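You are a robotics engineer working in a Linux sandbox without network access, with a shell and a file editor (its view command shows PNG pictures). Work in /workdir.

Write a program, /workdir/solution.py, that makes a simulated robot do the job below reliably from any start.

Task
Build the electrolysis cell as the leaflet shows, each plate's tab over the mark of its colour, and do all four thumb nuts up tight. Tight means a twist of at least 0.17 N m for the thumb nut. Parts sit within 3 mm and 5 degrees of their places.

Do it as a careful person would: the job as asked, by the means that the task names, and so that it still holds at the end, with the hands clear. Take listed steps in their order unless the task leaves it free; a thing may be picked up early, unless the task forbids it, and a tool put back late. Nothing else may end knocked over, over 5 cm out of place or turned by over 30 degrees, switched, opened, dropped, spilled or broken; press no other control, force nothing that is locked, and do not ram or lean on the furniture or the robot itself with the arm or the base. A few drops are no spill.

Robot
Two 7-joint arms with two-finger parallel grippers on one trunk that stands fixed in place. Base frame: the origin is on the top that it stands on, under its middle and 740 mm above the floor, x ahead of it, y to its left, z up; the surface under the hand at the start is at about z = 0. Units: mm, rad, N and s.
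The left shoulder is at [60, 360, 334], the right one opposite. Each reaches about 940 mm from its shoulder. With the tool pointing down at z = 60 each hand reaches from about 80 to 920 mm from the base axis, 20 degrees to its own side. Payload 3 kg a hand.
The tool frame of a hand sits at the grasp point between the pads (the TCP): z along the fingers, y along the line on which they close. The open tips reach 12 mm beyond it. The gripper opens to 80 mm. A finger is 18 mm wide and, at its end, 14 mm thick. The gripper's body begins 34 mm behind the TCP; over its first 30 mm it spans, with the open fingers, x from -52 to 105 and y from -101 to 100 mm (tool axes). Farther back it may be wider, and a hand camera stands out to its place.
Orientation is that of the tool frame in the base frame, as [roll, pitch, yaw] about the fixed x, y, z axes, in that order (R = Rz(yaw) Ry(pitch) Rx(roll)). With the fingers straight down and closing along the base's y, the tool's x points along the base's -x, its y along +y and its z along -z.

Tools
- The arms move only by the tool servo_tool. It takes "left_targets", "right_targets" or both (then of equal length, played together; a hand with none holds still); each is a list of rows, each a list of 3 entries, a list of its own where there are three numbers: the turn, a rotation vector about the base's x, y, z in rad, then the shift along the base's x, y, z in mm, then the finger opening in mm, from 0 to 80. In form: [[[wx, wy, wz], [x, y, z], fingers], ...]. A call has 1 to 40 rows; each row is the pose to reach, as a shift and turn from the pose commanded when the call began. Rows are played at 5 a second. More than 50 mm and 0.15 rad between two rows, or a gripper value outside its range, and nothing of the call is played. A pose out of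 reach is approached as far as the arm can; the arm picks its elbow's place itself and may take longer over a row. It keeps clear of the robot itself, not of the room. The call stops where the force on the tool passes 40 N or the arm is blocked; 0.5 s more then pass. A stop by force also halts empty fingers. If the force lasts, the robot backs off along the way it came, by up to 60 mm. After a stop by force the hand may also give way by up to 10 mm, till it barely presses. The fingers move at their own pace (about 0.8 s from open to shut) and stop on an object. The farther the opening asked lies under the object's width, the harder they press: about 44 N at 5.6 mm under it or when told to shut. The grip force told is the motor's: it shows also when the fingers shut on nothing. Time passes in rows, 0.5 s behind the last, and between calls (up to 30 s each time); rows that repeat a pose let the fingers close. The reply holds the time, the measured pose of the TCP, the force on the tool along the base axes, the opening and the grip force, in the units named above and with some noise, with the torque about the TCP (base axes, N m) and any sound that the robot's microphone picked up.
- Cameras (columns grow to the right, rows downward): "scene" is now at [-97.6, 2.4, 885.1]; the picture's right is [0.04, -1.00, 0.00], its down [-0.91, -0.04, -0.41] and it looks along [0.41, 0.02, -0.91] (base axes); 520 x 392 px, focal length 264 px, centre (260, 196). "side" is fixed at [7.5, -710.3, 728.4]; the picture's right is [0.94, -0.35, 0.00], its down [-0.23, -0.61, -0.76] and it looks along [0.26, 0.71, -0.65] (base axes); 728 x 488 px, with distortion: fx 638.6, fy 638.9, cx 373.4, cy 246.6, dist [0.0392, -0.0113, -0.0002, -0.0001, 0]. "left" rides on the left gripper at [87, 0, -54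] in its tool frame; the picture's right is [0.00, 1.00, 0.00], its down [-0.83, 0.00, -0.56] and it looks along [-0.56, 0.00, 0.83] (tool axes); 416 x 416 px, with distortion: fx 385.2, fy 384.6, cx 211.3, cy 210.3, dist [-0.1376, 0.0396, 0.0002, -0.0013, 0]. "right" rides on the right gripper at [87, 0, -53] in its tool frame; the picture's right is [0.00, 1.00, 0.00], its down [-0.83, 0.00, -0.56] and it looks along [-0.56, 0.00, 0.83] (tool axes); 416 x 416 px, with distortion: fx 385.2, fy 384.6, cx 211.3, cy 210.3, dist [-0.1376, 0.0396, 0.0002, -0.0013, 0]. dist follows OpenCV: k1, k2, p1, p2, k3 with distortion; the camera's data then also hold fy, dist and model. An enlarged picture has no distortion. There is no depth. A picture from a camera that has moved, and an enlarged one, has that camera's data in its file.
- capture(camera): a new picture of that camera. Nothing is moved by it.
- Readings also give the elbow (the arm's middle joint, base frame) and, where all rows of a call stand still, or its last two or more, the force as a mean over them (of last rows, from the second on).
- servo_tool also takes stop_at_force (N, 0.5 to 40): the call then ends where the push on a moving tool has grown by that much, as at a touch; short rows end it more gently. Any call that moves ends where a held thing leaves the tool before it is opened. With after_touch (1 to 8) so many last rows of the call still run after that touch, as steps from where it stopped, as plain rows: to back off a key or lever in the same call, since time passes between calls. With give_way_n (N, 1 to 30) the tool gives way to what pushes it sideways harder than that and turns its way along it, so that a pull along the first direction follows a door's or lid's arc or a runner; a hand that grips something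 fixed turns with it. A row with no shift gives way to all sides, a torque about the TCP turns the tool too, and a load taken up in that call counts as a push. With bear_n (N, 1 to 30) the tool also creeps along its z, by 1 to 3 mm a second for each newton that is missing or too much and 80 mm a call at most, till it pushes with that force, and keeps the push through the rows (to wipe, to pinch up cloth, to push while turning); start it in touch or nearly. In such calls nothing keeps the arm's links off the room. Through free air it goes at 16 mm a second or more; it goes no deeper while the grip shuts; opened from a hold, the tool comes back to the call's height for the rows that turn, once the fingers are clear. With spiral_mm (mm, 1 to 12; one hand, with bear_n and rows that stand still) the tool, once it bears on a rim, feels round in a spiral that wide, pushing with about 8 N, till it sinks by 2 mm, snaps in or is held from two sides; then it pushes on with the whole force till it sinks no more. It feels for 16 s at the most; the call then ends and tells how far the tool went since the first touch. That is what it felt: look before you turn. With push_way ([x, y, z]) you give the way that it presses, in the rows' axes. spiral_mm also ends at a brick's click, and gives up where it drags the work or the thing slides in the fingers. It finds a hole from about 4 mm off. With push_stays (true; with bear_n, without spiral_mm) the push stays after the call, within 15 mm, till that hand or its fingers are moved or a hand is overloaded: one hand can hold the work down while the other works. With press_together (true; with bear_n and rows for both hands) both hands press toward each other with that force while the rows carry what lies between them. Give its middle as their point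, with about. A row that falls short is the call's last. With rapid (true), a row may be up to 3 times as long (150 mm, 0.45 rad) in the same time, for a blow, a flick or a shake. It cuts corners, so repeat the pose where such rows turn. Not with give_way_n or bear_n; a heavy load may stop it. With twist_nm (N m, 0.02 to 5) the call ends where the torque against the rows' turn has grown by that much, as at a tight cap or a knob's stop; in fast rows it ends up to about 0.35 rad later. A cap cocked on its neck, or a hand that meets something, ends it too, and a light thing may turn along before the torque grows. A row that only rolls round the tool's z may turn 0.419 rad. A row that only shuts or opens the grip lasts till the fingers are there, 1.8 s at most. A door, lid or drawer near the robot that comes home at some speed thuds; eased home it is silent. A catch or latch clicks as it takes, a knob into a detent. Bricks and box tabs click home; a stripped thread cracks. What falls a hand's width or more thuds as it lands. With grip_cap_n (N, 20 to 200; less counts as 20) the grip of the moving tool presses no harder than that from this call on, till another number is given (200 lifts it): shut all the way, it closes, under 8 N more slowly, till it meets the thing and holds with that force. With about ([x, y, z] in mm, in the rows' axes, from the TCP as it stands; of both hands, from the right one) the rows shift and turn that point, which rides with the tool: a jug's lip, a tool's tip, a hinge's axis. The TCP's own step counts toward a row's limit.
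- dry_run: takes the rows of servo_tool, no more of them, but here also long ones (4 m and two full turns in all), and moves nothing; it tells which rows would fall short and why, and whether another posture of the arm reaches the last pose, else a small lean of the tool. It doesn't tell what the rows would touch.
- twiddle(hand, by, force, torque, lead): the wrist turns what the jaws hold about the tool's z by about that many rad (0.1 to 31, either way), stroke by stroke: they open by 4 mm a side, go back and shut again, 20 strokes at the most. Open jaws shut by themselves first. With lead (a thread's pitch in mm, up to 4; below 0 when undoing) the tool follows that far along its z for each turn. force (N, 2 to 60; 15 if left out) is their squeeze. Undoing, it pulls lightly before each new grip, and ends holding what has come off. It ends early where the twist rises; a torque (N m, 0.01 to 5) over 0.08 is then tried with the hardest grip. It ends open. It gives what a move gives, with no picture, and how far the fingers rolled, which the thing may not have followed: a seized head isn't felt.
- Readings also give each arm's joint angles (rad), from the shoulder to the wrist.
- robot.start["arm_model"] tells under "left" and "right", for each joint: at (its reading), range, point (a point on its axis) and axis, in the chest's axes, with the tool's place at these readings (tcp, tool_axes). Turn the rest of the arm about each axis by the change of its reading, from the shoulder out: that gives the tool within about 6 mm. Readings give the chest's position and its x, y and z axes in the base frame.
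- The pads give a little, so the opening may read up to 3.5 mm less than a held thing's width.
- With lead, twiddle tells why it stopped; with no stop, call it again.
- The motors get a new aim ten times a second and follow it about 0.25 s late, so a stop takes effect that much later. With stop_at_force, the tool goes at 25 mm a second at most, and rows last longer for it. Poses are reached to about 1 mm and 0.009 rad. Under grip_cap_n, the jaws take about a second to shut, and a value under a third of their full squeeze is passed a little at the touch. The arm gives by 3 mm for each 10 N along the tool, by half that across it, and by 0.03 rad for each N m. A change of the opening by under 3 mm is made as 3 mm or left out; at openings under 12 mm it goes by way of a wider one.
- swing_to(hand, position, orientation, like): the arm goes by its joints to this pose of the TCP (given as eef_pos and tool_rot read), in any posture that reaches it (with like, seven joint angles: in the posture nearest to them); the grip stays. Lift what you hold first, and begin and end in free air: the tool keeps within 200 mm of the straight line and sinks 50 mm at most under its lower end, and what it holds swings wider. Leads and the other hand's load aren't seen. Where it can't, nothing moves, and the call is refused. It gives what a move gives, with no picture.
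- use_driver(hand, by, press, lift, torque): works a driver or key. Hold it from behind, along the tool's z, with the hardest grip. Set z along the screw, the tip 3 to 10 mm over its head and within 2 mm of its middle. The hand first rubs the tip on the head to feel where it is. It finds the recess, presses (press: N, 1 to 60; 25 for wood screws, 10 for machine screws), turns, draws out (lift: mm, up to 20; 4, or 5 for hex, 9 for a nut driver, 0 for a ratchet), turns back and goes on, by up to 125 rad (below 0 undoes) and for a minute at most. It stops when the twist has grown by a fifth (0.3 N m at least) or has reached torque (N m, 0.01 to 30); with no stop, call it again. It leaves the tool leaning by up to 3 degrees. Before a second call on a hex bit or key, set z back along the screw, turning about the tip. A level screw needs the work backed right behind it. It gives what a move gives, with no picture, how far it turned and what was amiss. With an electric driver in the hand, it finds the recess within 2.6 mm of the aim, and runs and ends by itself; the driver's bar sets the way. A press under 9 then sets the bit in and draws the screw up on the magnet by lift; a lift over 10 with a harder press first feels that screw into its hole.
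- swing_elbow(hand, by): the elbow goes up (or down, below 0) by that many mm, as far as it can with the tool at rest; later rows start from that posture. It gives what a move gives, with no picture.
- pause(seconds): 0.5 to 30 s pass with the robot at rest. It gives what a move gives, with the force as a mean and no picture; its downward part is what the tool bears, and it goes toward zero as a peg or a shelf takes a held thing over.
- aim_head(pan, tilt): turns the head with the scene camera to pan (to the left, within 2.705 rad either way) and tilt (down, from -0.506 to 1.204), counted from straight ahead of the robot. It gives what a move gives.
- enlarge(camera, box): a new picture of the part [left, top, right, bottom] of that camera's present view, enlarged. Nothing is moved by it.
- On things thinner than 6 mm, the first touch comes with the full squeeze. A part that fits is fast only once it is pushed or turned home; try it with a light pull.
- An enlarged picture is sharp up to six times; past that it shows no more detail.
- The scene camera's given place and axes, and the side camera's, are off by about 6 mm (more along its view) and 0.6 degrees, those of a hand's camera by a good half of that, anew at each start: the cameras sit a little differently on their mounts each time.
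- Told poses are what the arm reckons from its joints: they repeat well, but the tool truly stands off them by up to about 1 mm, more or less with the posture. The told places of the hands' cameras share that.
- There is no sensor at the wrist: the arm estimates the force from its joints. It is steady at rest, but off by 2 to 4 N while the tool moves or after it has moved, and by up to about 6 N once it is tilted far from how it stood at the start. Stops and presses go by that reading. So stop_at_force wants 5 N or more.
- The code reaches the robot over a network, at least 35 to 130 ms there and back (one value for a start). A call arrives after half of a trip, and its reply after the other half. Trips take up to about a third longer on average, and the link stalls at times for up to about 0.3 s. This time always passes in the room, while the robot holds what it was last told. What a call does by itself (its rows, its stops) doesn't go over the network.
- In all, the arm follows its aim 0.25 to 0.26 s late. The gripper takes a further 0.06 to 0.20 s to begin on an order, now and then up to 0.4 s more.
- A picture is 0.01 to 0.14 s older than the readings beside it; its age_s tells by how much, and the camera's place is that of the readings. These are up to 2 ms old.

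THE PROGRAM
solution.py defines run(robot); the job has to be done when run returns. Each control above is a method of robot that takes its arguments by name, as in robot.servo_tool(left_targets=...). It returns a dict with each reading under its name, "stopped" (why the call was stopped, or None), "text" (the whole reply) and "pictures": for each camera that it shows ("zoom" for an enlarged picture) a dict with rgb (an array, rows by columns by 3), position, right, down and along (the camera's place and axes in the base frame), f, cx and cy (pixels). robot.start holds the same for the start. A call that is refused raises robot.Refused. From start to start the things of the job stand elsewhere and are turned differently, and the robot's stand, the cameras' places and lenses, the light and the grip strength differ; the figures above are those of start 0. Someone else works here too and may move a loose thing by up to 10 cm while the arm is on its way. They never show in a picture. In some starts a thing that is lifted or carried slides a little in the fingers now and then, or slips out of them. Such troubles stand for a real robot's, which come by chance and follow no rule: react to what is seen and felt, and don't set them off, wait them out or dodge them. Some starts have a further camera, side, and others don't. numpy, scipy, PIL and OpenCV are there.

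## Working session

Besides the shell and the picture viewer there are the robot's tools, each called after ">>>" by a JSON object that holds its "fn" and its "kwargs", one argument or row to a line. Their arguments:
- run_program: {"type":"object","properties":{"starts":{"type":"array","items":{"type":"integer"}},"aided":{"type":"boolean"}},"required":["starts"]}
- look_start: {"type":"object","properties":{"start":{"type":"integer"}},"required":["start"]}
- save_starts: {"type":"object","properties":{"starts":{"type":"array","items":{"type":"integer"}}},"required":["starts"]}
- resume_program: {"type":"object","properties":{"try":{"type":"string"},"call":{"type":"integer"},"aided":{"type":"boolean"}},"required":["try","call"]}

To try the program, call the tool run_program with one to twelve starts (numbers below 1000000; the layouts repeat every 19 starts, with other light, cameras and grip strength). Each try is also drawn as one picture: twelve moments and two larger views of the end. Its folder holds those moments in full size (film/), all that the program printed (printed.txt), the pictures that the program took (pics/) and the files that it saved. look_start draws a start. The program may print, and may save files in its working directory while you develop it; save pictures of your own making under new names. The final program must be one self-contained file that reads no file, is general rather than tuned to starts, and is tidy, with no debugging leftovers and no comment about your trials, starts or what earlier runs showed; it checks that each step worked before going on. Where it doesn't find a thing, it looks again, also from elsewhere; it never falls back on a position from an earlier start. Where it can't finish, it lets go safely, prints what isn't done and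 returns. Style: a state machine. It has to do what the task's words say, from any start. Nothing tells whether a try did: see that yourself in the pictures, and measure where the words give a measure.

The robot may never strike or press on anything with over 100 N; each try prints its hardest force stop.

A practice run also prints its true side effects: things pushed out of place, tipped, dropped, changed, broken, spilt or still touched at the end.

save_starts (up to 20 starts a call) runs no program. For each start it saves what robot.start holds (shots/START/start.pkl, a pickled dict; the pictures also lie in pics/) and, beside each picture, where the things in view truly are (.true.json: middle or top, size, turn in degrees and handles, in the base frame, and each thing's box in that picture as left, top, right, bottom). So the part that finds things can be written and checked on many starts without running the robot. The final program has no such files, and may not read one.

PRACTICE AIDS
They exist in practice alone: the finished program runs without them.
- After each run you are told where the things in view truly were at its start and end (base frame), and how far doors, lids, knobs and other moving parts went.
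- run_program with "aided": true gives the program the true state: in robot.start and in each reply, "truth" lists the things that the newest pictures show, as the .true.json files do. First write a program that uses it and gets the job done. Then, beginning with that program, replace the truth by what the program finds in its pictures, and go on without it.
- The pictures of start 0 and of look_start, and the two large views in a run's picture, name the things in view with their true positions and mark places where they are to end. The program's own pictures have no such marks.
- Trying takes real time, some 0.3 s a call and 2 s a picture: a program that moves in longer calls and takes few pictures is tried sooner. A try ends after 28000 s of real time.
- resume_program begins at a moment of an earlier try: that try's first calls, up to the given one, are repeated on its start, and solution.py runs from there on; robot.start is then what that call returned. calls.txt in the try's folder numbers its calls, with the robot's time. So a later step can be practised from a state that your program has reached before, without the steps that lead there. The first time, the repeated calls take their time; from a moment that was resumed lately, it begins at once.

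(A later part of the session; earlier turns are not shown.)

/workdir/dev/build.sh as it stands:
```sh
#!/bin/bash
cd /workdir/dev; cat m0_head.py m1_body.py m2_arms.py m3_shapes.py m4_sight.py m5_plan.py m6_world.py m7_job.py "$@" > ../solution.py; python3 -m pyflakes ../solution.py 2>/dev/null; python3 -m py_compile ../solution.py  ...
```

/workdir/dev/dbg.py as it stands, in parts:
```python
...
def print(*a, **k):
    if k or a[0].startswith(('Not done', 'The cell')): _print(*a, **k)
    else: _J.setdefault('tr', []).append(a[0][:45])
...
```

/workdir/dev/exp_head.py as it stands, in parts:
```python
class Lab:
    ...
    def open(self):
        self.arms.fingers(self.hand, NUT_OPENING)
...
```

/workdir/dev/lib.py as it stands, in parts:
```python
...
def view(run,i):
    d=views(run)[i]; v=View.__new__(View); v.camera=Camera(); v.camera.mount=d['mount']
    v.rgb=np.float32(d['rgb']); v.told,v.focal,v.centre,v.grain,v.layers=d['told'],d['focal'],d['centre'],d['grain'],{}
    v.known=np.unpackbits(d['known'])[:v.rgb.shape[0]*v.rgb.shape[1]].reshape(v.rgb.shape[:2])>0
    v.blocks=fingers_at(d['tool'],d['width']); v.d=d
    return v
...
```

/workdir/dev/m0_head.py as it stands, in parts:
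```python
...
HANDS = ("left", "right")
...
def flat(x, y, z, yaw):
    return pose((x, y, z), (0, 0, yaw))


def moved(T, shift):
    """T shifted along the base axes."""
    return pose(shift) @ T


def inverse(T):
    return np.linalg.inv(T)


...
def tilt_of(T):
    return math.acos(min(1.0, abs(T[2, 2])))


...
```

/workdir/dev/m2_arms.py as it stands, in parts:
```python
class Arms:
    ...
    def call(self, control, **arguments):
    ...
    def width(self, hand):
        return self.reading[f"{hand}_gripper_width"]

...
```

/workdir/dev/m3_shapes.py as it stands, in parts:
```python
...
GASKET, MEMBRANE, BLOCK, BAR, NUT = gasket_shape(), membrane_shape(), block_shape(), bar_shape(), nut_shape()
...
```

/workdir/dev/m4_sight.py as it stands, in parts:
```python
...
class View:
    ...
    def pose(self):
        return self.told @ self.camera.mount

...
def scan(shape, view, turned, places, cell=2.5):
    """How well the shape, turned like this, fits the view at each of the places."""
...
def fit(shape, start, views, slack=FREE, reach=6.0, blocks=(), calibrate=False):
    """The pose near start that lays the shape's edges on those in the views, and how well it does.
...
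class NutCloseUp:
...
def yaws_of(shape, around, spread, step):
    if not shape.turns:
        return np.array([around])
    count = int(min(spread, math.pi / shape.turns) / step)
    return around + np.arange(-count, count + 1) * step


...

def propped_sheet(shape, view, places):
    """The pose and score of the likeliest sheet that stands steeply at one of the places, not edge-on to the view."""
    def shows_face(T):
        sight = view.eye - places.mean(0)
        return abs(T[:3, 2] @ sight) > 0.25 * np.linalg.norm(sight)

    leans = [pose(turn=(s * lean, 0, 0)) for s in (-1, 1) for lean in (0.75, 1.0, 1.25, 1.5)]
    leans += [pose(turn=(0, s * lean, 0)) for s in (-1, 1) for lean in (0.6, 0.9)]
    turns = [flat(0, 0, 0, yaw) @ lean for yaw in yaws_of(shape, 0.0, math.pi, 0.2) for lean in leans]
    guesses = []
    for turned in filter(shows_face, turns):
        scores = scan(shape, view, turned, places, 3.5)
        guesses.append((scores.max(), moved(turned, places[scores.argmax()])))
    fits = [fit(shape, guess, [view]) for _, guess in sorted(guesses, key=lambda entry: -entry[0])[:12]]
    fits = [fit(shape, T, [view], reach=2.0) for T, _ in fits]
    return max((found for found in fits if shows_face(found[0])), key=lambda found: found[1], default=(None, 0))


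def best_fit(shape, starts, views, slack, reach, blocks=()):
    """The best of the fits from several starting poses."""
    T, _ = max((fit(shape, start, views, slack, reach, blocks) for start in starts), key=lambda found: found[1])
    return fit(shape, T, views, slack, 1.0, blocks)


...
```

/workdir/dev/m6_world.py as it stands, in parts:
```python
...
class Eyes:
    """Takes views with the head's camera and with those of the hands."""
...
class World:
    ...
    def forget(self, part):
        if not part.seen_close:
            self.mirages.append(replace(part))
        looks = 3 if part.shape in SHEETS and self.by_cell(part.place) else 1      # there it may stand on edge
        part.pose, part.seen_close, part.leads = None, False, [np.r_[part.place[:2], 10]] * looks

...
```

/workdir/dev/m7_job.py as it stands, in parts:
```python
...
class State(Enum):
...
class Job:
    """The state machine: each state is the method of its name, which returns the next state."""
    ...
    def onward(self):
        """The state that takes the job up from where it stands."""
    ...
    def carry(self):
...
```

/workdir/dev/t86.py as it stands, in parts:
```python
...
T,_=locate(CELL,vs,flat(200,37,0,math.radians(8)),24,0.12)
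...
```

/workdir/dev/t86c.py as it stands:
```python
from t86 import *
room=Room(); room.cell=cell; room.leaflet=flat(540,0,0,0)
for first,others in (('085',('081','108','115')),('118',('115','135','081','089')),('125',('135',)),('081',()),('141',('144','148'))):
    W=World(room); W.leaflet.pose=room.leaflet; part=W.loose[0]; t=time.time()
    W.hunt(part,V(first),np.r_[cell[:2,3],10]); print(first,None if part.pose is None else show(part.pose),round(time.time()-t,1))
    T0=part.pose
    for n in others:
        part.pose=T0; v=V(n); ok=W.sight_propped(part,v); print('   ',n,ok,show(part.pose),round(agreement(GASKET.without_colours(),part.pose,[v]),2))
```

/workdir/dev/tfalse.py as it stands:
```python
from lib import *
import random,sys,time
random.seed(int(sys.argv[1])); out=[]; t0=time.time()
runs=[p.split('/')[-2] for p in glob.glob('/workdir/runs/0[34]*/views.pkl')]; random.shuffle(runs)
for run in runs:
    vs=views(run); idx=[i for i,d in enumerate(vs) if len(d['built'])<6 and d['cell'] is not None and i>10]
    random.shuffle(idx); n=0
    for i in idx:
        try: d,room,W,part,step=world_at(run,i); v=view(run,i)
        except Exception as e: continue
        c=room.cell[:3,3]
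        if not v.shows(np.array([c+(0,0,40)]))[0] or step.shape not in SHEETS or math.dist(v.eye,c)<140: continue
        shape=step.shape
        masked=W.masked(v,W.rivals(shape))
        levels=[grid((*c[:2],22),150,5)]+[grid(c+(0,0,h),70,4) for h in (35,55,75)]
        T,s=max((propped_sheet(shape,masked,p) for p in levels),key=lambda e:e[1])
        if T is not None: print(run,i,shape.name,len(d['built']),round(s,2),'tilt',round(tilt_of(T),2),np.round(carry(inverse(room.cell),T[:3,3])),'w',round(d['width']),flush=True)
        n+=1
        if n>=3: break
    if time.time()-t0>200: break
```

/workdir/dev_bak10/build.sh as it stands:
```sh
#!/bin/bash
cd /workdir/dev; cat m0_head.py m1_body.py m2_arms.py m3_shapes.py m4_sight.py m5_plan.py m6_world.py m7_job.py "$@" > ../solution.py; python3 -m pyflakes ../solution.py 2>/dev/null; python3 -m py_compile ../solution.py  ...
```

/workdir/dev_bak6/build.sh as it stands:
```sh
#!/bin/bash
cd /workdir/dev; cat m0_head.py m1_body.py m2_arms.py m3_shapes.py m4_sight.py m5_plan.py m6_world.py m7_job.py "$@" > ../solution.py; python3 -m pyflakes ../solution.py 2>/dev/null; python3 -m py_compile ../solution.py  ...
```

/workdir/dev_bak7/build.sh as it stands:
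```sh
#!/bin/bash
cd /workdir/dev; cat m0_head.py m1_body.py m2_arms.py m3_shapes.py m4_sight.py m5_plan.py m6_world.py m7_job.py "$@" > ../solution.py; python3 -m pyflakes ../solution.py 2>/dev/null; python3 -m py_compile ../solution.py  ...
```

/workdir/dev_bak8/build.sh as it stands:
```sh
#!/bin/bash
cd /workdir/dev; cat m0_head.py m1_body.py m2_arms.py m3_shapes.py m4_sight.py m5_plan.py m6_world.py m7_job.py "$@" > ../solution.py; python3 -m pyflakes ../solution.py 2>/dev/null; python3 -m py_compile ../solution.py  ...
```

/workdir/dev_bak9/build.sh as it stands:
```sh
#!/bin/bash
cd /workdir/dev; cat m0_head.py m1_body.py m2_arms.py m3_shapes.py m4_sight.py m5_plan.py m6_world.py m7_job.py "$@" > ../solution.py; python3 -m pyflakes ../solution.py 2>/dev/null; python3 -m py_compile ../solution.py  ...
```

View /workdir/v/a.png

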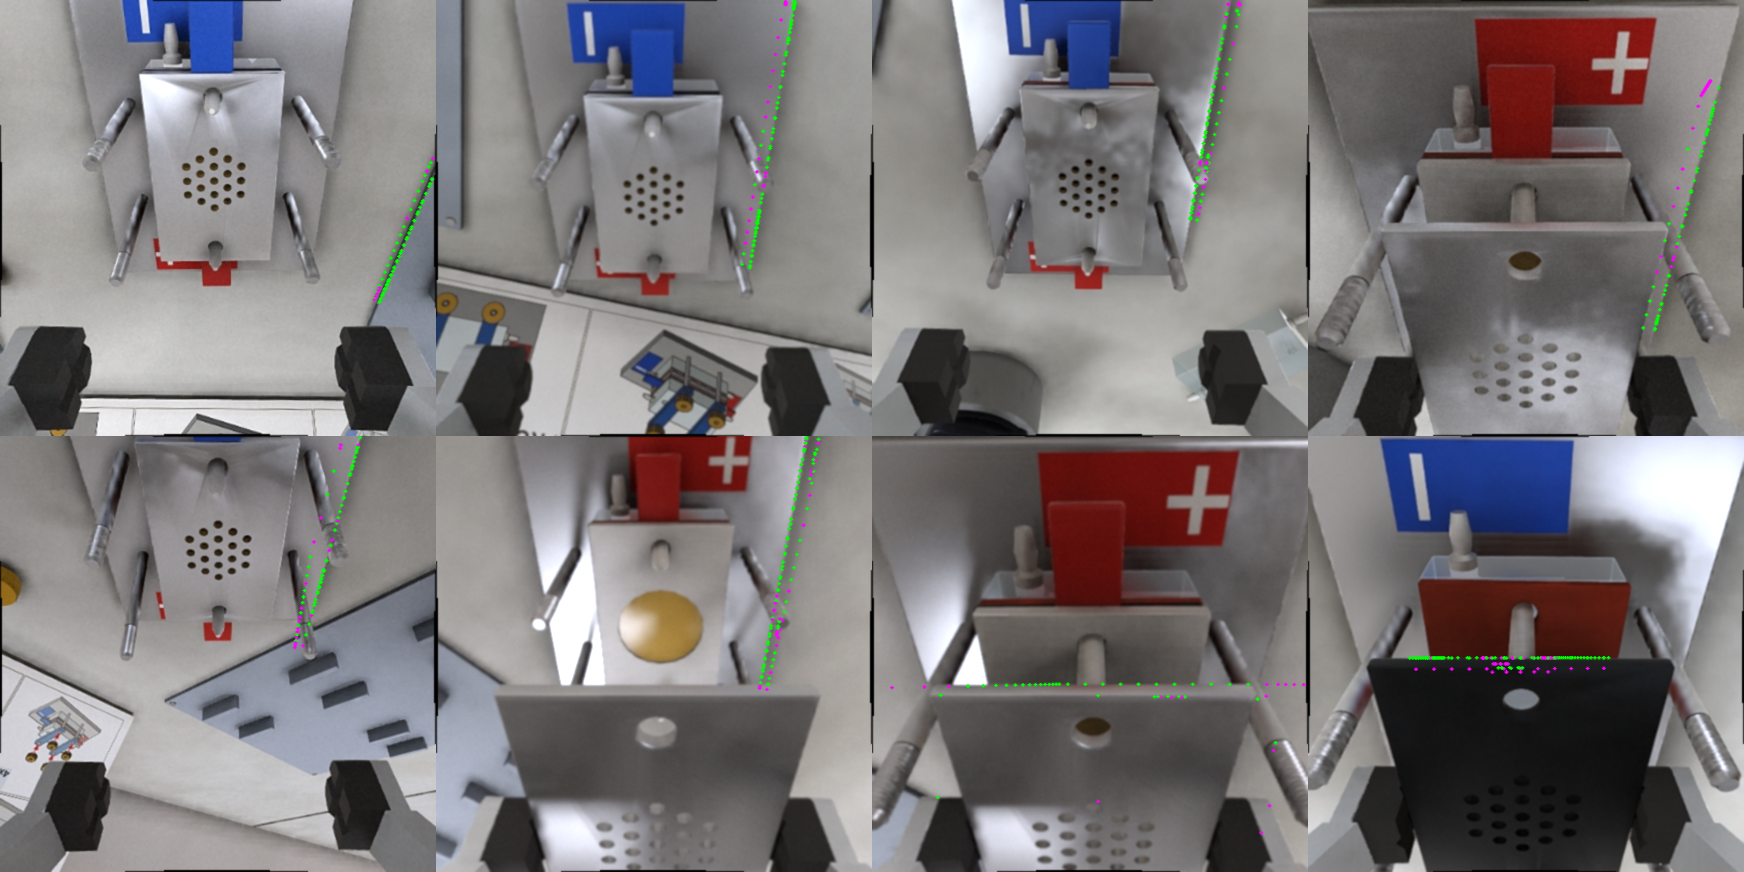

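```bash
cd /workdir; python3 - <<'E'
p='dev/m4_sight.py'; s=open(p).read()
a=s.index('def propped_sheet('); b=s.index('def best_fit(')
s=s[:a]+'''def shows_face(view, T):
    """Whether the view shows a sheet at T other than edge-on, in which case any straight line looks like it."""
    sight = view.eye - T[:3, 3]
    return abs(T[:3, 2] @ sight) > 0.25 * np.linalg.norm(sight)


def propped_sheet(shape, view, places):
    """The pose and score of the likeliest sheet that stands steeply at one of the places."""
    leans = [pose(turn=(side * lean, 0, 0)) for side in (-1, 1) for lean in (0.75, 1.0, 1.25, 1.5)]
    leans += [pose(turn=(0, side * lean, 0)) for side in (-1, 1) for lean in (0.6, 0.9)]
    guesses = []
    for yaw, lean in itertools.product(yaws_of(shape, 0.0, math.pi, 0.2), leans):
        scores = scan(shape, view, flat(0, 0, 0, yaw) @ lean, places, 3.5)
        guesses.append((flat(*places[scores.argmax()], yaw) @ lean, scores.max()))
    guesses = sorted((guess for guess in guesses if shows_face(view, guess[0])), key=lambda guess: -guess[1])
    fits = [fit(shape, fit(shape, T, [view])[0], [view], reach=2.0) for T, _ in guesses[:12]]
    return max((found for found in fits if shows_face(view, found[0])), key=lambda found: found[1], default=(None, 0))


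'''+s[b:]
open(p,'w').write(s)
E
cd dev; python3 t86c.py | grep -v '^  '
(OMP_NUM_THREADS=1 python3 tfalse.py 1 > /tmp/f1.txt 2>&1 & OMP_NUM_THREADS=1 python3 tfalse.py 3 > /tmp/f2.txt 2>&1; wait); cat /tmp/f1.txt /tmp/f2.txt | wc -l; cat /tmp/f1.txt /tmp/f2.txt | sed 's/ plate//; s/ frame//' | awk '$7>0.3' | sort -k5 -n -r | head -14; echo; cat /tmp/f1.txt /tmp/f2.txt | sed 's/ plate//; s/ frame//' | awk '$7<=0.3' | sort -k5 -n -r | head -24
```

```text
085 at [-5.3  6.5 57.5] rpy [-57.  -0.   0.] 1.3
118 at [-2.  17.8 47. ] rpy [-48.  -0.  -0.] 1.3
125 at [-1.9 18.2 47.1] rpy [-48.   0.  -0.] 1.3
081 None 3.9
141 at [-8.1 16.7 48.3] rpy [-46.   0.  -1.] 3.8
132
035_start84 38 cathode 3 0.57 tilt 0.33 [ 86. -74.  20.] w 64
034_start72 38 gasket 4 0.52 tilt 1.29 [ 2.  0. 76.] w 26
034_start72 38 gasket 4 0.52 tilt 1.29 [ 2.  0. 76.] w 26
046_start95 31 gasket 4 0.49 tilt 0.96 [ 1.  4. 61.] w 26
034_start73 31 cathode 3 0.48 tilt 0.5 [82.  6. 55.] w 64
044_start81 14 gasket 0 0.46 tilt 1.39 [12. -4. 79.] w 26
034_start71 13 gasket 0 0.46 tilt 0.76 [ -3. -43.  88.] w 26
033_start61 26 membrane 2 0.46 tilt 1.31 [ 0. -1. 68.] w 55
033_start67 40 gasket 4 0.45 tilt 1.31 [ 1. -7. 72.] w 26
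035_start85 40 gasket 4 0.44 tilt 0.8 [ 2.  0. 58.] w 64
035_start82 14 gasket 0 0.44 tilt 0.45 [ 9. 31. 42.] w 26
034_start74 39 gasket 4 0.44 tilt 0.5 [-2.  1. 29.] w 64
034_start74 26 membrane 2 0.44 tilt 1.17 [ 3. -1. 68.] w 55
033_start65 40 gasket 4 0.44 tilt 1.07 [-87.  16.  42.] w 64

033_start65 14 gasket 0 0.68 tilt 0.0 [ 0. -0. 68.] w 55
032_start45 16 gasket 0 0.68 tilt 0.04 [ 3. -0. 67.] w 53
035_start85 33 cathode 3 0.64 tilt 0.01 [-0. -0. 69.] w 56
035_start83 14 gasket 0 0.64 tilt 0.03 [ 3. -0. 66.] w 52
034_start68 18 gasket 0 0.64 tilt 0.04 [ 3. -0. 66.] w 52
034_start58 41 gasket 4 0.61 tilt 0.04 [-3.  0. 66.] w 53
046_start95 30 gasket 4 0.6 tilt 0.04 [-0.  1. 68.] w 26
044_start89 36 cathode 3 0.6 tilt 0.01 [-0. -0. 68.] w 55
034_start72 26 membrane 2 0.6 tilt 0.04 [ 0.  0. 70.] w 55
032_start45 25 anode 1 0.6 tilt 0.0 [-0.  0. 68.] w 55
033_start57 44 gasket 4 0.58 tilt 0.05 [ 3.  0. 66.] w 52
034_start72 14 gasket 0 0.57 tilt 0.04 [-3.  1. 67.] w 53
034_start70 14 gasket 0 0.57 tilt 0.05 [-3. -0. 66.] w 52
033_start65 39 gasket 4 0.57 tilt 0.04 [ 3. -0. 66.] w 52
033_start65 15 gasket 0 0.55 tilt 0.02 [-94.  13. -11.] w 64
032_start45 17 gasket 0 0.53 tilt 0.06 [-95.  13. -10.] w 64
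035_start85 39 gasket 4 0.51 tilt 0.13 [-1.  0. 65.] w 52
035_start83 20 anode 1 0.51 tilt 0.01 [-0. -0. 69.] w 56
033_start57 33 cathode 3 0.5 tilt 0.19 [ 7. -4. 18.] w 55
035_start68 72 gasket 4 0.35 tilt 0.04 [-4. -1. 48.] w 64
035_start85 15 gasket 0 0.34 tilt 0.06 [-38.  -1. -16.] w 37
044_start90 15 gasket 0 0.33 tilt 0.1 [-39.  -0. -14.] w 37
044_start90 15 gasket 0 0.33 tilt 0.1 [-39.  -0. -14.] w 37
034_start73 15 gasket 0 0.28 tilt 0.14 [-38.   1.  -9.] w 37
```

```bash
cd /workdir; python3 - <<'E'
def sub(p,a,b):
    s=open(p).read(); assert s.count(a)==1,(p,a,s.count(a)); open(p,'w').write(s.replace(a,b))
sub('dev/m4_sight.py','''    return max((found for found in fits if shows_face(view, found[0])), key=lambda found: found[1], default=(None, 0))
''','''    steep = [(T, score) for T, score in fits if shows_face(view, T) and tilt_of(T) > 0.5]
    return max(steep, key=lambda found: found[1], default=(None, 0))
''')
E
cat > dev/short.py <<'E'


def run(robot):
    job = Job(robot); job.todo = job.todo[:2]
    for st in State:
        name = st.name.lower()
        if hasattr(job, name) and st is not State.DONE:
            def wrap(f, name=name):
                def g():
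                    nxt = f()
                    p = job.part
                    print(round(job.arms.reading["clock"], 1), name, "->", nxt.name, None if p is None or p.pose is None else
                          (np.round(carry(inverse(job.room.cell), p.place), 1).tolist(), round(tilt_of(p.pose), 2)),
                          None if job.reach is None else (job.hand, round(job.reach.width, 1), round(job.arms.width(job.hand), 1)))
                    return nxt
                return g
            setattr(job, name, wrap(getattr(job, name)))
    job.run()
E
dev/build.sh short.py
```

```text
2549 ../solution.py
```

>>> {"fn": "run_program", "kwargs": {
  "starts": [86],
  "aided": true
}}

```text
start 86: the program ran to its end; ended at 150 s after 113 calls; force stops 0; side effects: none; picture: runs/058_start86/film.png
truly, at the start (base frame, mm): cell base middle [200.0, 37.0, 40.0], turned 8.0 degrees; cell gasket middle [267.0, 345.0, 20.0], turned -98.0 degrees; anode plate middle [366.0, 207.0, 20.0], turned -74.0 degrees; membrane frame middle [366.0, 343.0, 20.0], turned -99.0 degrees; cathode plate middle [265.0, 193.0, 20.0], turned -90.0 degrees; cell gasket middle [468.0, 192.0, 20.0], turned -88.0 degrees; top cell block middle [161.0, -217.0, 9.0], turned -27.0 degrees; clamp bar middle [399.0, -193.0, 18.0], turned -85.0 degrees; clamp bar middle [432.0, -237.0, 15.0], turned -93.0 degrees; thumb nut middle [468.0, -27.0, 8.0], turned 45.0 degrees; thumb nut middle [356.0, -384.0, 8.0], turned 20.0 degrees; thumb nut middle [320.0, 29.0, 8.0], turned 148.0 degrees; thumb nut middle [411.0, 2.0, 8.0], turned -5.0 degrees; leaflet middle [629.0, 0.0, 133.0], turned -90.0 degrees
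truly, at the end (base frame, mm): cell base middle [200.0, 37.0, 40.0], turned 8.0 degrees; cell gasket middle [267.0, 345.0, 20.0], turned -98.0 degrees; anode plate middle [189.0, 35.0, 35.0], turned 8.0 degrees; membrane frame middle [366.0, 343.0, 20.0], turned -99.0 degrees; cathode plate middle [265.0, 193.0, 20.0], turned -90.0 degrees; cell gasket middle [201.0, 37.0, 32.0], turned 8.0 degrees; top cell block middle [161.0, -217.0, 9.0], turned -27.0 degrees; clamp bar middle [399.0, -193.0, 18.0], turned -85.0 degrees; clamp bar middle [432.0, -237.0, 15.0], turned -93.0 degrees; thumb nut middle [468.0, -27.0, 8.0], turned 45.0 degrees; thumb nut middle [356.0, -384.0, 8.0], turned 20.0 degrees; thumb nut middle [320.0, 29.0, 8.0], turned 148.0 degrees; thumb nut middle [411.0, 2.0, 8.0], turned -5.0 degrees
2.7 clear_view -> FIND_CELL None None
8.6 find_cell -> CALIBRATE None None
27.0 calibrate -> CALIBRATE None None
49.3 calibrate -> INSPECT None None
58.7 inspect -> INSPECT None ('right', 0.0, 80.1)
63.6 inspect -> CHOOSE None ('right', 0.0, 80.1)
63.6 choose -> APPROACH ([290.5, 117.7, 19.5], 0.0) ('right', np.float64(29.0), 80.1)
76.6 approach -> GRIP ([285.7, 117.6, 19.6], 0.0) ('right', np.float64(29.0), 38.7)
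86.0 grip -> CARRY ([285.7, 117.6, 19.6], 0.0) ('right', np.float64(29.0), 26.5)
90.2 carry -> ALIGN ([285.7, 117.6, 19.6], 0.0) ('right', np.float64(29.0), 26.5)
95.5 align -> INSERT ([285.8, 117.3, 19.6], 0.0) ('right', np.float64(29.0), 26.5)
105.2 insert -> CHECK ([0.0, -0.0, 31.5], 0.0) ('right', np.float64(29.0), 37.4)
106.3 check -> CHOOSE None ('right', np.float64(29.0), 37.4)
106.3 choose -> APPROACH ([192.0, 135.2, 19.5], 0.0) ('right', np.float64(56.0), 37.4)
116.9 approach -> GRIP ([189.8, 134.3, 19.7], 0.0) ('right', np.float64(56.0), 66.3)
126.5 grip -> CARRY ([189.8, 134.3, 19.7], 0.0) ('right', np.float64(56.0), 55.4)
130.4 carry -> ALIGN ([189.8, 134.3, 19.7], 0.0) ('right', np.float64(56.0), 55.4)
135.5 align -> INSERT ([189.2, 133.8, 19.7], 0.0) ('right', np.float64(56.0), 55.4)
144.3 insert -> CHECK ([0.0, 0.0, 34.5], 0.0) ('right', np.float64(56.0), 64.2)
145.4 check -> FINISH None ('right', np.float64(56.0), 64.2)
149.9 finish -> DONE None ('right', np.float64(56.0), 64.2)
Not done: thumb nuts not all tight
```

```bash
cd /workdir; cat dev/mkres.py; echo ------; cat dev/exp_head.py | head -50; ls runs/057_start86
```

```text
# mkres.py run look steps  -> res.py ; prints the call to resume from
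from lib import *
run,i,steps=sys.argv[1],int(sys.argv[2]),int(sys.argv[3])
V=views(run); d=V[i]
L=open(f'/workdir/runs/{run}/log.txt').read().split('\n')
refused=sum('REFUSED' in l and int(l.split()[0][1:])<=d['n'] for l in L if l.startswith('  #'))
l=lambda T:None if T is None else np.round(T,6).tolist()
cams={}
for h in HANDS:
    v=[x for x in V if x['hand']==h][-1]; cams[h]=(l(v['mount']),l(inverse(v['tool'])@v['told']))
S=dict(cell=l(d['cell']),built=[(n,l(T)) for n,T in d['built']],loose=[(n,l(T)) for n,T in d['loose']],fixtures=[l(T) for n,T in d['fixtures']],cams=cams,steps=steps,lead=None)
if len(sys.argv)>4: S['lead']=[float(x) for x in sys.argv[4].split(',')]
open('res.py','w').write('\n_S='+repr(S)+'''
def run(robot):
    SH={s.name:s for s in (GASKET,ANODE,CATHODE,MEMBRANE,BLOCK,BAR,NUT)}; A=lambda T:None if T is None else np.array(T)
    def init(self,arms):
        self.arms=arms; self.cameras={n:Camera() for n in ('scene',*HANDS)}; self.seats={h:A(_S['cams'][h][1]) for h in HANDS}
        for h in HANDS: self.cameras[h].mount=A(_S['cams'][h][0])
    Eyes.__init__=init
    job=_J['job']=Job(robot); _J['truth']=robot.start.get('truth',[]); W=job.world
    for h in HANDS: job.arms.opening[h]=float(job.arms.width(h))
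    job.room.cell=A(_S['cell']); job.cell_lost=False; job.uncalibrated=[]; job.uninspected=[]
    for t,T in zip(W.trays+[W.leaflet],_S['fixtures']): t.pose=A(T)
    job.room.leaflet=W.leaflet.pose
    W.loose=[Thing(SH[n],A(T)) for n,T in _S['loose']]; W.built=[Thing(SH[n],A(T)) for n,T in _S['built']]
    job.nuts=[t for t in W.built if t.shape is NUT]; job.todo=job.todo[len(W.built):]; end=len(job.todo)-_S['steps']
    if _S['lead']: W.unknown(job.step.shape)[0].leads=[np.array(_S['lead'])]
    Job.clear_view=lambda self:self.onward()
    onward=Job.onward
    Job.onward=lambda self:State.DONE if len(self.todo)<=end else onward(self)
    try: job.run()
    except Exception: _log(traceback.format_exc()); raise
    finally: _log('END', job.arms.reading['clock'], _J.get('tr')); pickle.dump(_VIEWS, open('views.pkl', 'wb'))
''')
print('call',d['n']-refused,d['state'],len(d['built']))
------


class Lab:
    def __init__(self, robot):
        def init(self, arms):
            self.arms = arms
        Eyes.__init__ = init
        self.job = job = Job(robot); self.arms = arms = job.arms; W = job.world
        for h in HANDS: arms.opening[h] = float(arms.width(h))
        truth = arms.call("capture", camera="scene")["truth"]
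        base = next(t for t in truth if t["name"] == "cell base")
        job.room.cell = flat(*base["centre"][:2], 0, math.radians(base["yaw"]))
        job.room.leaflet = W.leaflet.pose = flat(615, 0, 133, -math.pi / 2) @ flat(0, -96.5, -133, math.pi / 2)
        W.built = [Thing(s.shape, s.seats[0]) for s in assembly()]; W.loose = []
        self.nuts = [t for t in W.built if t.shape is NUT]
    def pick(self, truth):
        ts = [t for t in truth or [] if t["name"] == "thumb nut" and math.dist(t["centre"][:2], self.place[:2]) < 10]
        return ts[0] if ts else dict(yaw=float("nan"))
    def yaw(self):
        return self.pick(self.arms.call("capture", camera=self.hand)["truth"])["yaw"]
    def live(self):
        return self.pick(self.arms.reading.get("truth"))["yaw"]
    def Mz(self):
        return self.arms.reading[self.hand + "_moment"][2]
    def twist(self, n, s=0.5):
        return float(np.mean([self.arms.call("pause", seconds=s)[self.hand + "_moment"][2] for _ in range(n)]))
    def goto(self, n, ahead=0.0):
        job, arms, nut = self.job, self.arms, self.nuts[n]
        job.reach = job.planner.turning(nut.place); self.hand = hand = job.hand
        arms.engage(hand, job.reach.high)
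        arms.fingers(hand, NUT_OPENING)
        arms.move(hand, job.reach.back(HOVER + 10), step=25)
        self.place = carry(job.room.cell, nut.place)
        t0 = self.pick(arms.call("capture", camera=hand)["truth"])
        goal = job.around(nut); goal[:2, 3] += (np.array(t0["centre"][:2]) - self.place[:2]) / 2
        goal = goal @ flat(0, 0, 0, (yaw_of(goal) - math.radians(t0["yaw"])) % (math.pi / 4) + ahead)
        arms.settle(hand, moved(goal, (0, 0, HOVER - 5)), 1.0)
        arms.move(hand, goal, step=5, stop_at_force=BUMP)
        arms.settle(hand, goal, 0.4)
        self.goal = goal
        print("NUT", n, t0["centre"], hand, "yaw", t0["yaw"])
    def grip(self):
        self.arms.fingers(self.hand, 0, grip_cap_n=HARD_GRIP)
    def open(self):
        self.arms.fingers(self.hand, NUT_OPENING)
    def leave(self):
        self.open(); self.arms.retreat(self.job.reach, HOVER)
    def row(self):
        return "%.2f/%.1f/%s" % (self.Mz(), self.arms.width(self.hand), self.live())
    def square(self, ahead=0.0):
calls.txt
film
film.png
pics
printed.txt
solution.py
```

```bash
cd /workdir; cat > dev/short_res.py <<'E'


_run = run
def run(robot):
    init = Eyes.__init__
    def init2(self, arms):
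        pics = {h: arms.call("capture", camera=h)["pictures"][h] for h in HANDS}
        arms.reading["pictures"] = pics
        for h in HANDS: arms.opening[h] = float(arms.width(h)) + 8
        init(self, arms)
    Eyes.__init__ = init2
    Job.clear_view = lambda self: self.onward()
    choose = Job.choose; once = []
    def choose2(self):
        if not once:
            once.append(1)
            gs = [p for p in self.world.loose if p.shape is GASKET]
            print([None if g.pose is None else np.round(g.place) for g in gs])
            g = min(gs, key=lambda g: 0 if g.pose is None else math.dist(g.place, self.room.cell[:3, 3]))
            g.pose, g.seen_close = moved(self.room.cell, (0, 0, 100)), True
            self.world.forget(g)
        return choose(self)
    Job.choose = choose2
    _run(robot)
E
dev/build.sh short.py short_res.py
```

```text
2573 ../solution.py
```

>>> {"fn": "resume_program", "kwargs": {
  "try": "057_start86",
  "call": 66,
  "aided": true
}}

```text
start 86: the program ran to its end; ended at 356 s after 213 calls; force stops 0; side effects: none; picture: runs/059_start86/film.png
truly, at the start (base frame, mm): cell base middle [200.0, 37.0, 40.0], turned 8.0 degrees; cell gasket middle [267.0, 345.0, 20.0], turned -98.0 degrees; anode plate middle [366.0, 207.0, 20.0], turned -74.0 degrees; membrane frame middle [366.0, 343.0, 20.0], turned -99.0 degrees; cathode plate middle [265.0, 193.0, 20.0], turned -90.0 degrees; cell gasket middle [468.0, 192.0, 20.0], turned -88.0 degrees; top cell block middle [161.0, -217.0, 9.0], turned -27.0 degrees; clamp bar middle [399.0, -193.0, 18.0], turned -85.0 degrees; clamp bar middle [432.0, -237.0, 15.0], turned -93.0 degrees; thumb nut middle [468.0, -27.0, 8.0], turned 45.0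 degrees; thumb nut middle [356.0, -384.0, 8.0], turned 20.0 degrees; thumb nut middle [320.0, 29.0, 8.0], turned 148.0 degrees; thumb nut middle [411.0, 2.0, 8.0], turned -5.0 degrees; leaflet middle [629.0, 0.0, 133.0], turned -90.0 degrees
truly, at the end (base frame, mm): cell base middle [200.0, 37.0, 40.0], turned 8.0 degrees; cell gasket middle [267.0, 345.0, 20.0], turned -98.0 degrees; anode plate middle [366.0, 207.0, 20.0], turned -74.0 degrees; membrane frame middle [366.0, 343.0, 20.0], turned -99.0 degrees; cathode plate middle [265.0, 193.0, 20.0], turned -90.0 degrees; cell gasket middle [196.0, 43.0, 54.0], turned 8.0 degrees; top cell block middle [161.0, -217.0, 9.0], turned -27.0 degrees; clamp bar middle [399.0, -193.0, 18.0], turned -85.0 degrees; clamp bar middle [432.0, -237.0, 15.0], turned -93.0 degrees; thumb nut middle [468.0, -27.0, 8.0], turned 45.0 degrees; thumb nut middle [356.0, -384.0, 8.0], turned 20.0 degrees; thumb nut middle [320.0, 29.0, 8.0], turned 148.0 degrees; thumb nut middle [411.0, 2.0, 8.0], turned -5.0 degrees
99.3 clear_view -> FIND_CELL None None
104.3 find_cell -> CALIBRATE None None
CALIBRATE: servo_tool was refused: 88.1 is not a number from 0 to 80
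120.8 recover -> CALIBRATE None None
CALIBRATE: servo_tool was refused: 88.1 is not a number from 0 to 80
133.0 recover -> CALIBRATE None None
CALIBRATE: servo_tool was refused: 88.1 is not a number from 0 to 80
145.2 recover -> CALIBRATE None None
CALIBRATE: servo_tool was refused: 88.1 is not a number from 0 to 80
157.4 recover -> CALIBRATE None None
CALIBRATE: servo_tool was refused: 88.1 is not a number from 0 to 80
169.6 recover -> CALIBRATE None None
CALIBRATE: servo_tool was refused: 88.1 is not a number from 0 to 80
181.8 recover -> CALIBRATE None None
CALIBRATE: servo_tool was refused: 88.1 is not a number from 0 to 80
194.0 recover -> CALIBRATE None None
CALIBRATE: servo_tool was refused: 88.1 is not a number from 0 to 80
206.2 recover -> CALIBRATE None None
CALIBRATE: servo_tool was refused: 88.1 is not a number from 0 to 80
218.4 recover -> CALIBRATE None None
CALIBRATE: servo_tool was refused: 88.1 is not a number from 0 to 80
230.6 recover -> CALIBRATE None None
CALIBRATE: servo_tool was refused: 88.1 is not a number from 0 to 80
242.8 recover -> CALIBRATE None None
CALIBRATE: servo_tool was refused: 88.1 is not a number from 0 to 80
255.0 recover -> CALIBRATE None None
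CALIBRATE: servo_tool was refused: 88.1 is not a number from 0 to 80
267.2 recover -> CALIBRATE None None
CALIBRATE: servo_tool was refused: 88.1 is not a number from 0 to 80
279.4 recover -> CALIBRATE None None
CALIBRATE: servo_tool was refused: 88.1 is not a number from 0 to 80
291.6 recover -> CALIBRATE None None
CALIBRATE: servo_tool was refused: 88.1 is not a number from 0 to 80
303.8 recover -> CALIBRATE None None
CALIBRATE: servo_tool was refused: 88.1 is not a number from 0 to 80
316.0 recover -> CALIBRATE None None
CALIBRATE: servo_tool was refused: 88.1 is not a number from 0 to 80
328.2 recover -> CALIBRATE None None
CALIBRATE: servo_tool was refused: 88.1 is not a number from 0 to 80
340.4 recover -> CALIBRATE None None
CALIBRATE: servo_tool was refused: 88.1 is not a number from 0 to 80
352.6 recover -> GIVE_UP None None
352.6 give_up -> FINISH None None
355.8 finish -> DONE None None
Not done: gasket not on; anode plate not on; thumb nuts not all tight
```

```bash
cd /workdir; sed -i 's/arms.opening\[h\] = float(arms.width(h)) + 8/arms.opening[h] = min(80.0, float(arms.width(h)))/' dev/short_res.py; dev/build.sh short.py short_res.py
```

```text
2573 ../solution.py
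```

>>> {"fn": "resume_program", "kwargs": {
  "try": "057_start86",
  "call": 66,
  "aided": true
}}

```text
start 86: the program ran to its end; ended at 894 s after 426 calls; force stops 1, the hardest at 42 N; side effects: none; picture: runs/060_start86/film.png
truly, at the start (base frame, mm): cell base middle [200.0, 37.0, 40.0], turned 8.0 degrees; cell gasket middle [267.0, 345.0, 20.0], turned -98.0 degrees; anode plate middle [366.0, 207.0, 20.0], turned -74.0 degrees; membrane frame middle [366.0, 343.0, 20.0], turned -99.0 degrees; cathode plate middle [265.0, 193.0, 20.0], turned -90.0 degrees; cell gasket middle [468.0, 192.0, 20.0], turned -88.0 degrees; top cell block middle [161.0, -217.0, 9.0], turned -27.0 degrees; clamp bar middle [399.0, -193.0, 18.0], turned -85.0 degrees; clamp bar middle [432.0, -237.0, 15.0], turned -93.0 degrees; thumb nut middle [468.0, -27.0, 8.0], turned 45.0 degrees; thumb nut middle [356.0, -384.0, 8.0], turned 20.0 degrees; thumb nut middle [320.0, 29.0, 8.0], turned 148.0 degrees; thumb nut middle [411.0, 2.0, 8.0], turned -5.0 degrees; leaflet middle [629.0, 0.0, 133.0], turned -90.0 degrees
truly, at the end (base frame, mm): cell base middle [200.0, 37.0, 40.0], turned 8.0 degrees; cell gasket middle [200.0, 28.0, 54.0], turned -172.0 degrees; anode plate middle [366.0, 207.0, 20.0], turned -74.0 degrees; membrane frame middle [366.0, 343.0, 20.0], turned -99.0 degrees; cathode plate middle [265.0, 193.0, 20.0], turned -90.0 degrees; cell gasket middle [193.0, 55.0, 45.0], turned 8.0 degrees; top cell block middle [161.0, -217.0, 9.0], turned -27.0 degrees; clamp bar middle [399.0, -193.0, 18.0], turned -85.0 degrees; clamp bar middle [432.0, -237.0, 15.0], turned -93.0 degrees; thumb nut middle [468.0, -27.0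, 8.0], turned 45.0 degrees; thumb nut middle [356.0, -384.0, 8.0], turned 20.0 degrees; thumb nut middle [411.0, 2.0, 8.0], turned -5.0 degrees
.2], 0.0) ('right', np.float64(29.0), 26.0)
687.5 carry -> ALIGN ([107.1, 296.3, 19.2], 0.0) ('right', np.float64(29.0), 26.0)
692.9 align -> INSERT ([106.6, 296.2, 19.2], 0.0) ('right', np.float64(29.0), 26.0)
INSERT: the gasket does not go on
712.1 recover -> CARRY ([106.6, 296.2, 19.2], 0.0) ('right', np.float64(29.0), 26.0)
714.4 carry -> ALIGN ([106.6, 296.2, 19.2], 0.0) ('right', np.float64(29.0), 26.0)
719.9 align -> INSERT ([106.3, 296.4, 19.2], 0.0) ('right', np.float64(29.0), 26.0)
INSERT: the gasket does not go on
740.8 recover -> CARRY ([106.3, 296.4, 19.2], 0.0) ('right', np.float64(29.0), 26.0)
747.1 carry -> ALIGN ([106.3, 296.4, 19.2], 0.0) ('right', np.float64(29.0), 26.0)
752.5 align -> INSERT ([106.7, 296.6, 19.2], 0.0) ('right', np.float64(29.0), 26.0)
INSERT: the gasket does not go on
779.0 recover -> CARRY ([106.7, 296.6, 19.2], 0.0) ('right', np.float64(29.0), 26.0)
CARRY: the part slipped out of the fingers
783.9 recover -> REVISIT ([0.1, -0.3, 123.1], 0.0) ('right', np.float64(29.0), 37.2)
787.8 revisit -> CHECK ([0.1, -0.3, 123.1], 0.0) ('right', 0.0, 37.2)
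CHECK: the gasket is not on the cell
788.9 recover -> CHOOSE None ('right', 0.0, 37.2)
788.9 choose -> SEARCH None ('right', 0.0, 37.2)
793.4 search -> CHOOSE ([5.7, -7.1, 55.6], 1.23) ('right', 0.0, 37.2)
793.4 choose -> APPROACH ([5.7, -7.1, 55.6], 1.23) ('right', np.float64(3.0), 37.2)
815.7 approach -> GRIP ([5.3, -7.6, 56.7], 1.23) ('right', np.float64(3.0), 13.3)
828.4 grip -> CARRY ([5.3, -7.6, 56.7], 1.23) ('right', np.float64(3.0), 2.6)
829.5 carry -> SET_DOWN ([5.3, -7.6, 56.7], 1.23) ('right', np.float64(3.0), 2.6)
845.3 set_down -> CHOOSE ([111.8, -105.0, 1.5], 0.0) ('right', np.float64(3.0), 10.4)
845.3 choose -> APPROACH ([111.8, -105.0, 1.5], 0.0) ('right', np.float64(56.0), 10.4)
860.0 approach -> GRIP ([111.9, -104.9, 1.5], 0.0) ('right', np.float64(56.0), 65.8)
872.3 grip -> CARRY ([111.9, -104.9, 1.5], 0.0) ('right', np.float64(56.0), 52.5)
875.6 carry -> ALIGN ([111.9, -104.9, 1.5], 0.0) ('right', np.float64(56.0), 52.5)
880.9 align -> INSERT ([111.6, -104.9, 1.5], 0.0) ('right', np.float64(56.0), 52.5)
INSERT: the part slipped out of the fingers
889.3 recover -> GIVE_UP ([0.2, -0.6, 49.3], 0.0) ('right', np.float64(56.0), 64.0)
889.3 give_up -> FINISH ([0.2, -0.6, 49.3], 0.0) ('right', np.float64(56.0), 64.0)
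893.5 finish -> DONE ([0.2, -0.6, 49.3], 0.0) ('right', np.float64(56.0), 64.0)
Not done: gasket not on; anode plate not on; thumb nuts not all tight
```

```bash
cd /workdir; sed 's/np.float64//g' runs/060_start86/printed.txt | cut -c1-170 | head -90; ls runs/060_start86/pics | grep png | tr '\n' ' '
```

```text
99.3 clear_view -> FIND_CELL None None
104.3 find_cell -> CALIBRATE None None
123.2 calibrate -> CALIBRATE None None
144.1 calibrate -> INSPECT None None
156.6 inspect -> INSPECT None ('right', 0.0, 36.9)
161.9 inspect -> CHOOSE None ('right', 0.0, 36.9)
[array([193.,  42.,  58.]), array([275., 353.,   5.])]
161.9 choose -> SEARCH None ('right', 0.0, 36.9)
166.9 search -> CHOOSE None ('right', 0.0, 36.9)
166.9 choose -> SEARCH None ('right', 0.0, 36.9)
175.5 search -> CHOOSE None ('right', 0.0, 36.9)
175.5 choose -> SEARCH None ('right', 0.0, 36.9)
183.8 search -> CHOOSE ([-4.1, 5.5, 52.6], 0.99) ('right', 0.0, 36.9)
183.8 choose -> APPROACH ([116.9, 303.3, 5.5], 0.0) ('right', (29.0), 36.9)
198.0 approach -> GRIP ([107.6, 296.2, 19.2], 0.0) ('right', (29.0), 40.0)
207.2 grip -> CARRY ([107.6, 296.2, 19.2], 0.0) ('right', (29.0), 26.5)
211.4 carry -> ALIGN ([107.6, 296.2, 19.2], 0.0) ('right', (29.0), 26.0)
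216.7 align -> INSERT ([107.5, 296.5, 19.2], 0.0) ('right', (29.0), 26.0)
INSERT: the gasket does not go on
243.5 recover -> CARRY ([107.5, 296.5, 19.2], 0.0) ('right', (29.0), 26.0)
250.1 carry -> ALIGN ([107.5, 296.5, 19.2], 0.0) ('right', (29.0), 26.0)
255.5 align -> INSERT ([107.0, 296.4, 19.2], 0.0) ('right', (29.0), 26.0)
INSERT: the gasket does not go on
282.2 recover -> CARRY ([107.0, 296.4, 19.2], 0.0) ('right', (29.0), 26.0)
284.5 carry -> ALIGN ([107.0, 296.4, 19.2], 0.0) ('right', (29.0), 26.0)
289.9 align -> INSERT ([106.8, 296.2, 19.2], 0.0) ('right', (29.0), 26.0)
INSERT: the gasket does not go on
315.6 recover -> CARRY ([106.8, 296.2, 19.2], 0.0) ('right', (29.0), 26.0)
321.8 carry -> ALIGN ([106.8, 296.2, 19.2], 0.0) ('right', (29.0), 26.0)
327.1 align -> INSERT ([107.2, 296.6, 19.2], 0.0) ('right', (29.0), 26.0)
INSERT: the gasket does not go on
353.8 recover -> CARRY ([107.2, 296.6, 19.2], 0.0) ('right', (29.0), 26.0)
357.0 carry -> ALIGN ([107.2, 296.6, 19.2], 0.0) ('right', (29.0), 26.0)
362.5 align -> INSERT ([107.0, 296.4, 19.2], 0.0) ('right', (29.0), 26.0)
INSERT: the gasket does not go on
389.0 recover -> CARRY ([107.0, 296.4, 19.2], 0.0) ('right', (29.0), 26.0)
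395.4 carry -> ALIGN ([107.0, 296.4, 19.2], 0.0) ('right', (29.0), 26.0)
400.6 align -> INSERT ([106.9, 296.2, 19.2], 0.0) ('right', (29.0), 26.0)
INSERT: the gasket does not go on
423.9 recover -> CARRY ([106.9, 296.2, 19.2], 0.0) ('right', (29.0), 26.0)
426.2 carry -> ALIGN ([106.9, 296.2, 19.2], 0.0) ('right', (29.0), 26.0)
431.5 align -> INSERT ([106.6, 296.0, 19.2], 0.0) ('right', (29.0), 26.0)
INSERT: the gasket does not go on
458.1 recover -> CARRY ([106.6, 296.0, 19.2], 0.0) ('right', (29.0), 26.0)
464.4 carry -> ALIGN ([106.6, 296.0, 19.2], 0.0) ('right', (29.0), 26.0)
469.7 align -> INSERT ([107.4, 296.7, 19.2], 0.0) ('right', (29.0), 26.0)
INSERT: the gasket does not go on
496.2 recover -> CARRY ([107.4, 296.7, 19.2], 0.0) ('right', (29.0), 26.3)
499.5 carry -> ALIGN ([107.4, 296.7, 19.2], 0.0) ('right', (29.0), 26.3)
507.2 align -> INSERT ([107.0, 296.5, 19.2], 0.0) ('right', (29.0), 26.0)
INSERT: the gasket does not go on
534.0 recover -> CARRY ([107.0, 296.5, 19.2], 0.0) ('right', (29.0), 26.0)
540.6 carry -> ALIGN ([107.0, 296.5, 19.2], 0.0) ('right', (29.0), 26.0)
548.7 align -> INSERT ([106.7, 296.3, 19.2], 0.0) ('right', (29.0), 26.0)
INSERT: the gasket does not go on
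572.5 recover -> CARRY ([106.7, 296.3, 19.2], 0.0) ('right', (29.0), 26.0)
574.8 carry -> ALIGN ([106.7, 296.3, 19.2], 0.0) ('right', (29.0), 26.0)
580.2 align -> INSERT ([106.8, 296.3, 19.2], 0.0) ('right', (29.0), 26.0)
INSERT: the gasket does not go on
606.9 recover -> CARRY ([106.8, 296.3, 19.2], 0.0) ('right', (29.0), 26.0)
613.4 carry -> ALIGN ([106.8, 296.3, 19.2], 0.0) ('right', (29.0), 26.0)
618.8 align -> INSERT ([107.5, 296.4, 19.2], 0.0) ('right', (29.0), 26.0)
INSERT: the gasket does not go on
645.6 recover -> CARRY ([107.5, 296.4, 19.2], 0.0) ('right', (29.0), 26.0)
649.0 carry -> ALIGN ([107.5, 296.4, 19.2], 0.0) ('right', (29.0), 26.0)
654.5 align -> INSERT ([107.1, 296.3, 19.2], 0.0) ('right', (29.0), 26.0)
INSERT: the gasket does not go on
681.0 recover -> CARRY ([107.1, 296.3, 19.2], 0.0) ('right', (29.0), 26.0)
687.5 carry -> ALIGN ([107.1, 296.3, 19.2], 0.0) ('right', (29.0), 26.0)
692.9 align -> INSERT ([106.6, 296.2, 19.2], 0.0) ('right', (29.0), 26.0)
INSERT: the gasket does not go on
712.1 recover -> CARRY ([106.6, 296.2, 19.2], 0.0) ('right', (29.0), 26.0)
714.4 carry -> ALIGN ([106.6, 296.2, 19.2], 0.0) ('right', (29.0), 26.0)
719.9 align -> INSERT ([106.3, 296.4, 19.2], 0.0) ('right', (29.0), 26.0)
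INSERT: the gasket does not go on
740.8 recover -> CARRY ([106.3, 296.4, 19.2], 0.0) ('right', (29.0), 26.0)
747.1 carry -> ALIGN ([106.3, 296.4, 19.2], 0.0) ('right', (29.0), 26.0)
752.5 align -> INSERT ([106.7, 296.6, 19.2], 0.0) ('right', (29.0), 26.0)
INSERT: the gasket does not go on
779.0 recover -> CARRY ([106.7, 296.6, 19.2], 0.0) ('right', (29.0), 26.0)
CARRY: the part slipped out of the fingers
783.9 recover -> REVISIT ([0.1, -0.3, 123.1], 0.0) ('right', (29.0), 37.2)
787.8 revisit -> CHECK ([0.1, -0.3, 123.1], 0.0) ('right', 0.0, 37.2)
CHECK: the gasket is not on the cell
788.9 recover -> CHOOSE None ('right', 0.0, 37.2)
788.9 choose -> SEARCH None ('right', 0.0, 37.2)
793.4 search -> CHOOSE ([5.7, -7.1, 55.6], 1.23) ('right', 0.0, 37.2)
793.4 choose -> APPROACH ([5.7, -7.1, 55.6], 1.23) ('right', (3.0), 37.2)
815.7 approach -> GRIP ([5.3, -7.6, 56.7], 1.23) ('right', (3.0), 13.3)
828.4 grip -> CARRY ([5.3, -7.6, 56.7], 1.23) ('right', (3.0), 2.6)
083_right.png 084_left.png 085_right.png 089_scene.png 090_zoom.png 091_zoom.png 092_zoom.png 093_zoom.png 094_zoom.png 095_zoom.png 099_left.png 103_left.png 106_left.png 109_left.png 117_right.png 120_right.png 124_right.png 127_right.png 131_right.png 134_right.png 138_right.png 142_right.png 145_right.png 149_right.png 153_right.png 163_right.png 166_right.png 171_right.png 183_right.png 186_right.png 191_right.png 203_right.png 206_right.png 210_right.png 222_right.png 225_right.png 229_right.png 242_right.png 245_right.png 249_right.png 262_right.png 265_right.png 269_right.png 280_right.png 283_right.png 287_right.png 299_right.png 302_right.png 306_right.png 318_right.png 321_right.png 325_right.png 328_right.png 340_right.png 343_right.png 347_right.png 350_right.png 361_right.png 364_right.png 368_right.png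 380_right.png 383_right.png 387_right.png 399_right.png 402_right.png 406_right.png 418_right.png 421_right.png 425_right.png 436_right.png 439_right.png 443_right.png 453_right.png 456_right.png 461_right.png 472_right.png 477_right.png 481_right.png 484_right.png 488_right.png 497_right.png 507_right.png 510_right.png 514_right.png 524_right.png 527_right.png 532_right.png 
```

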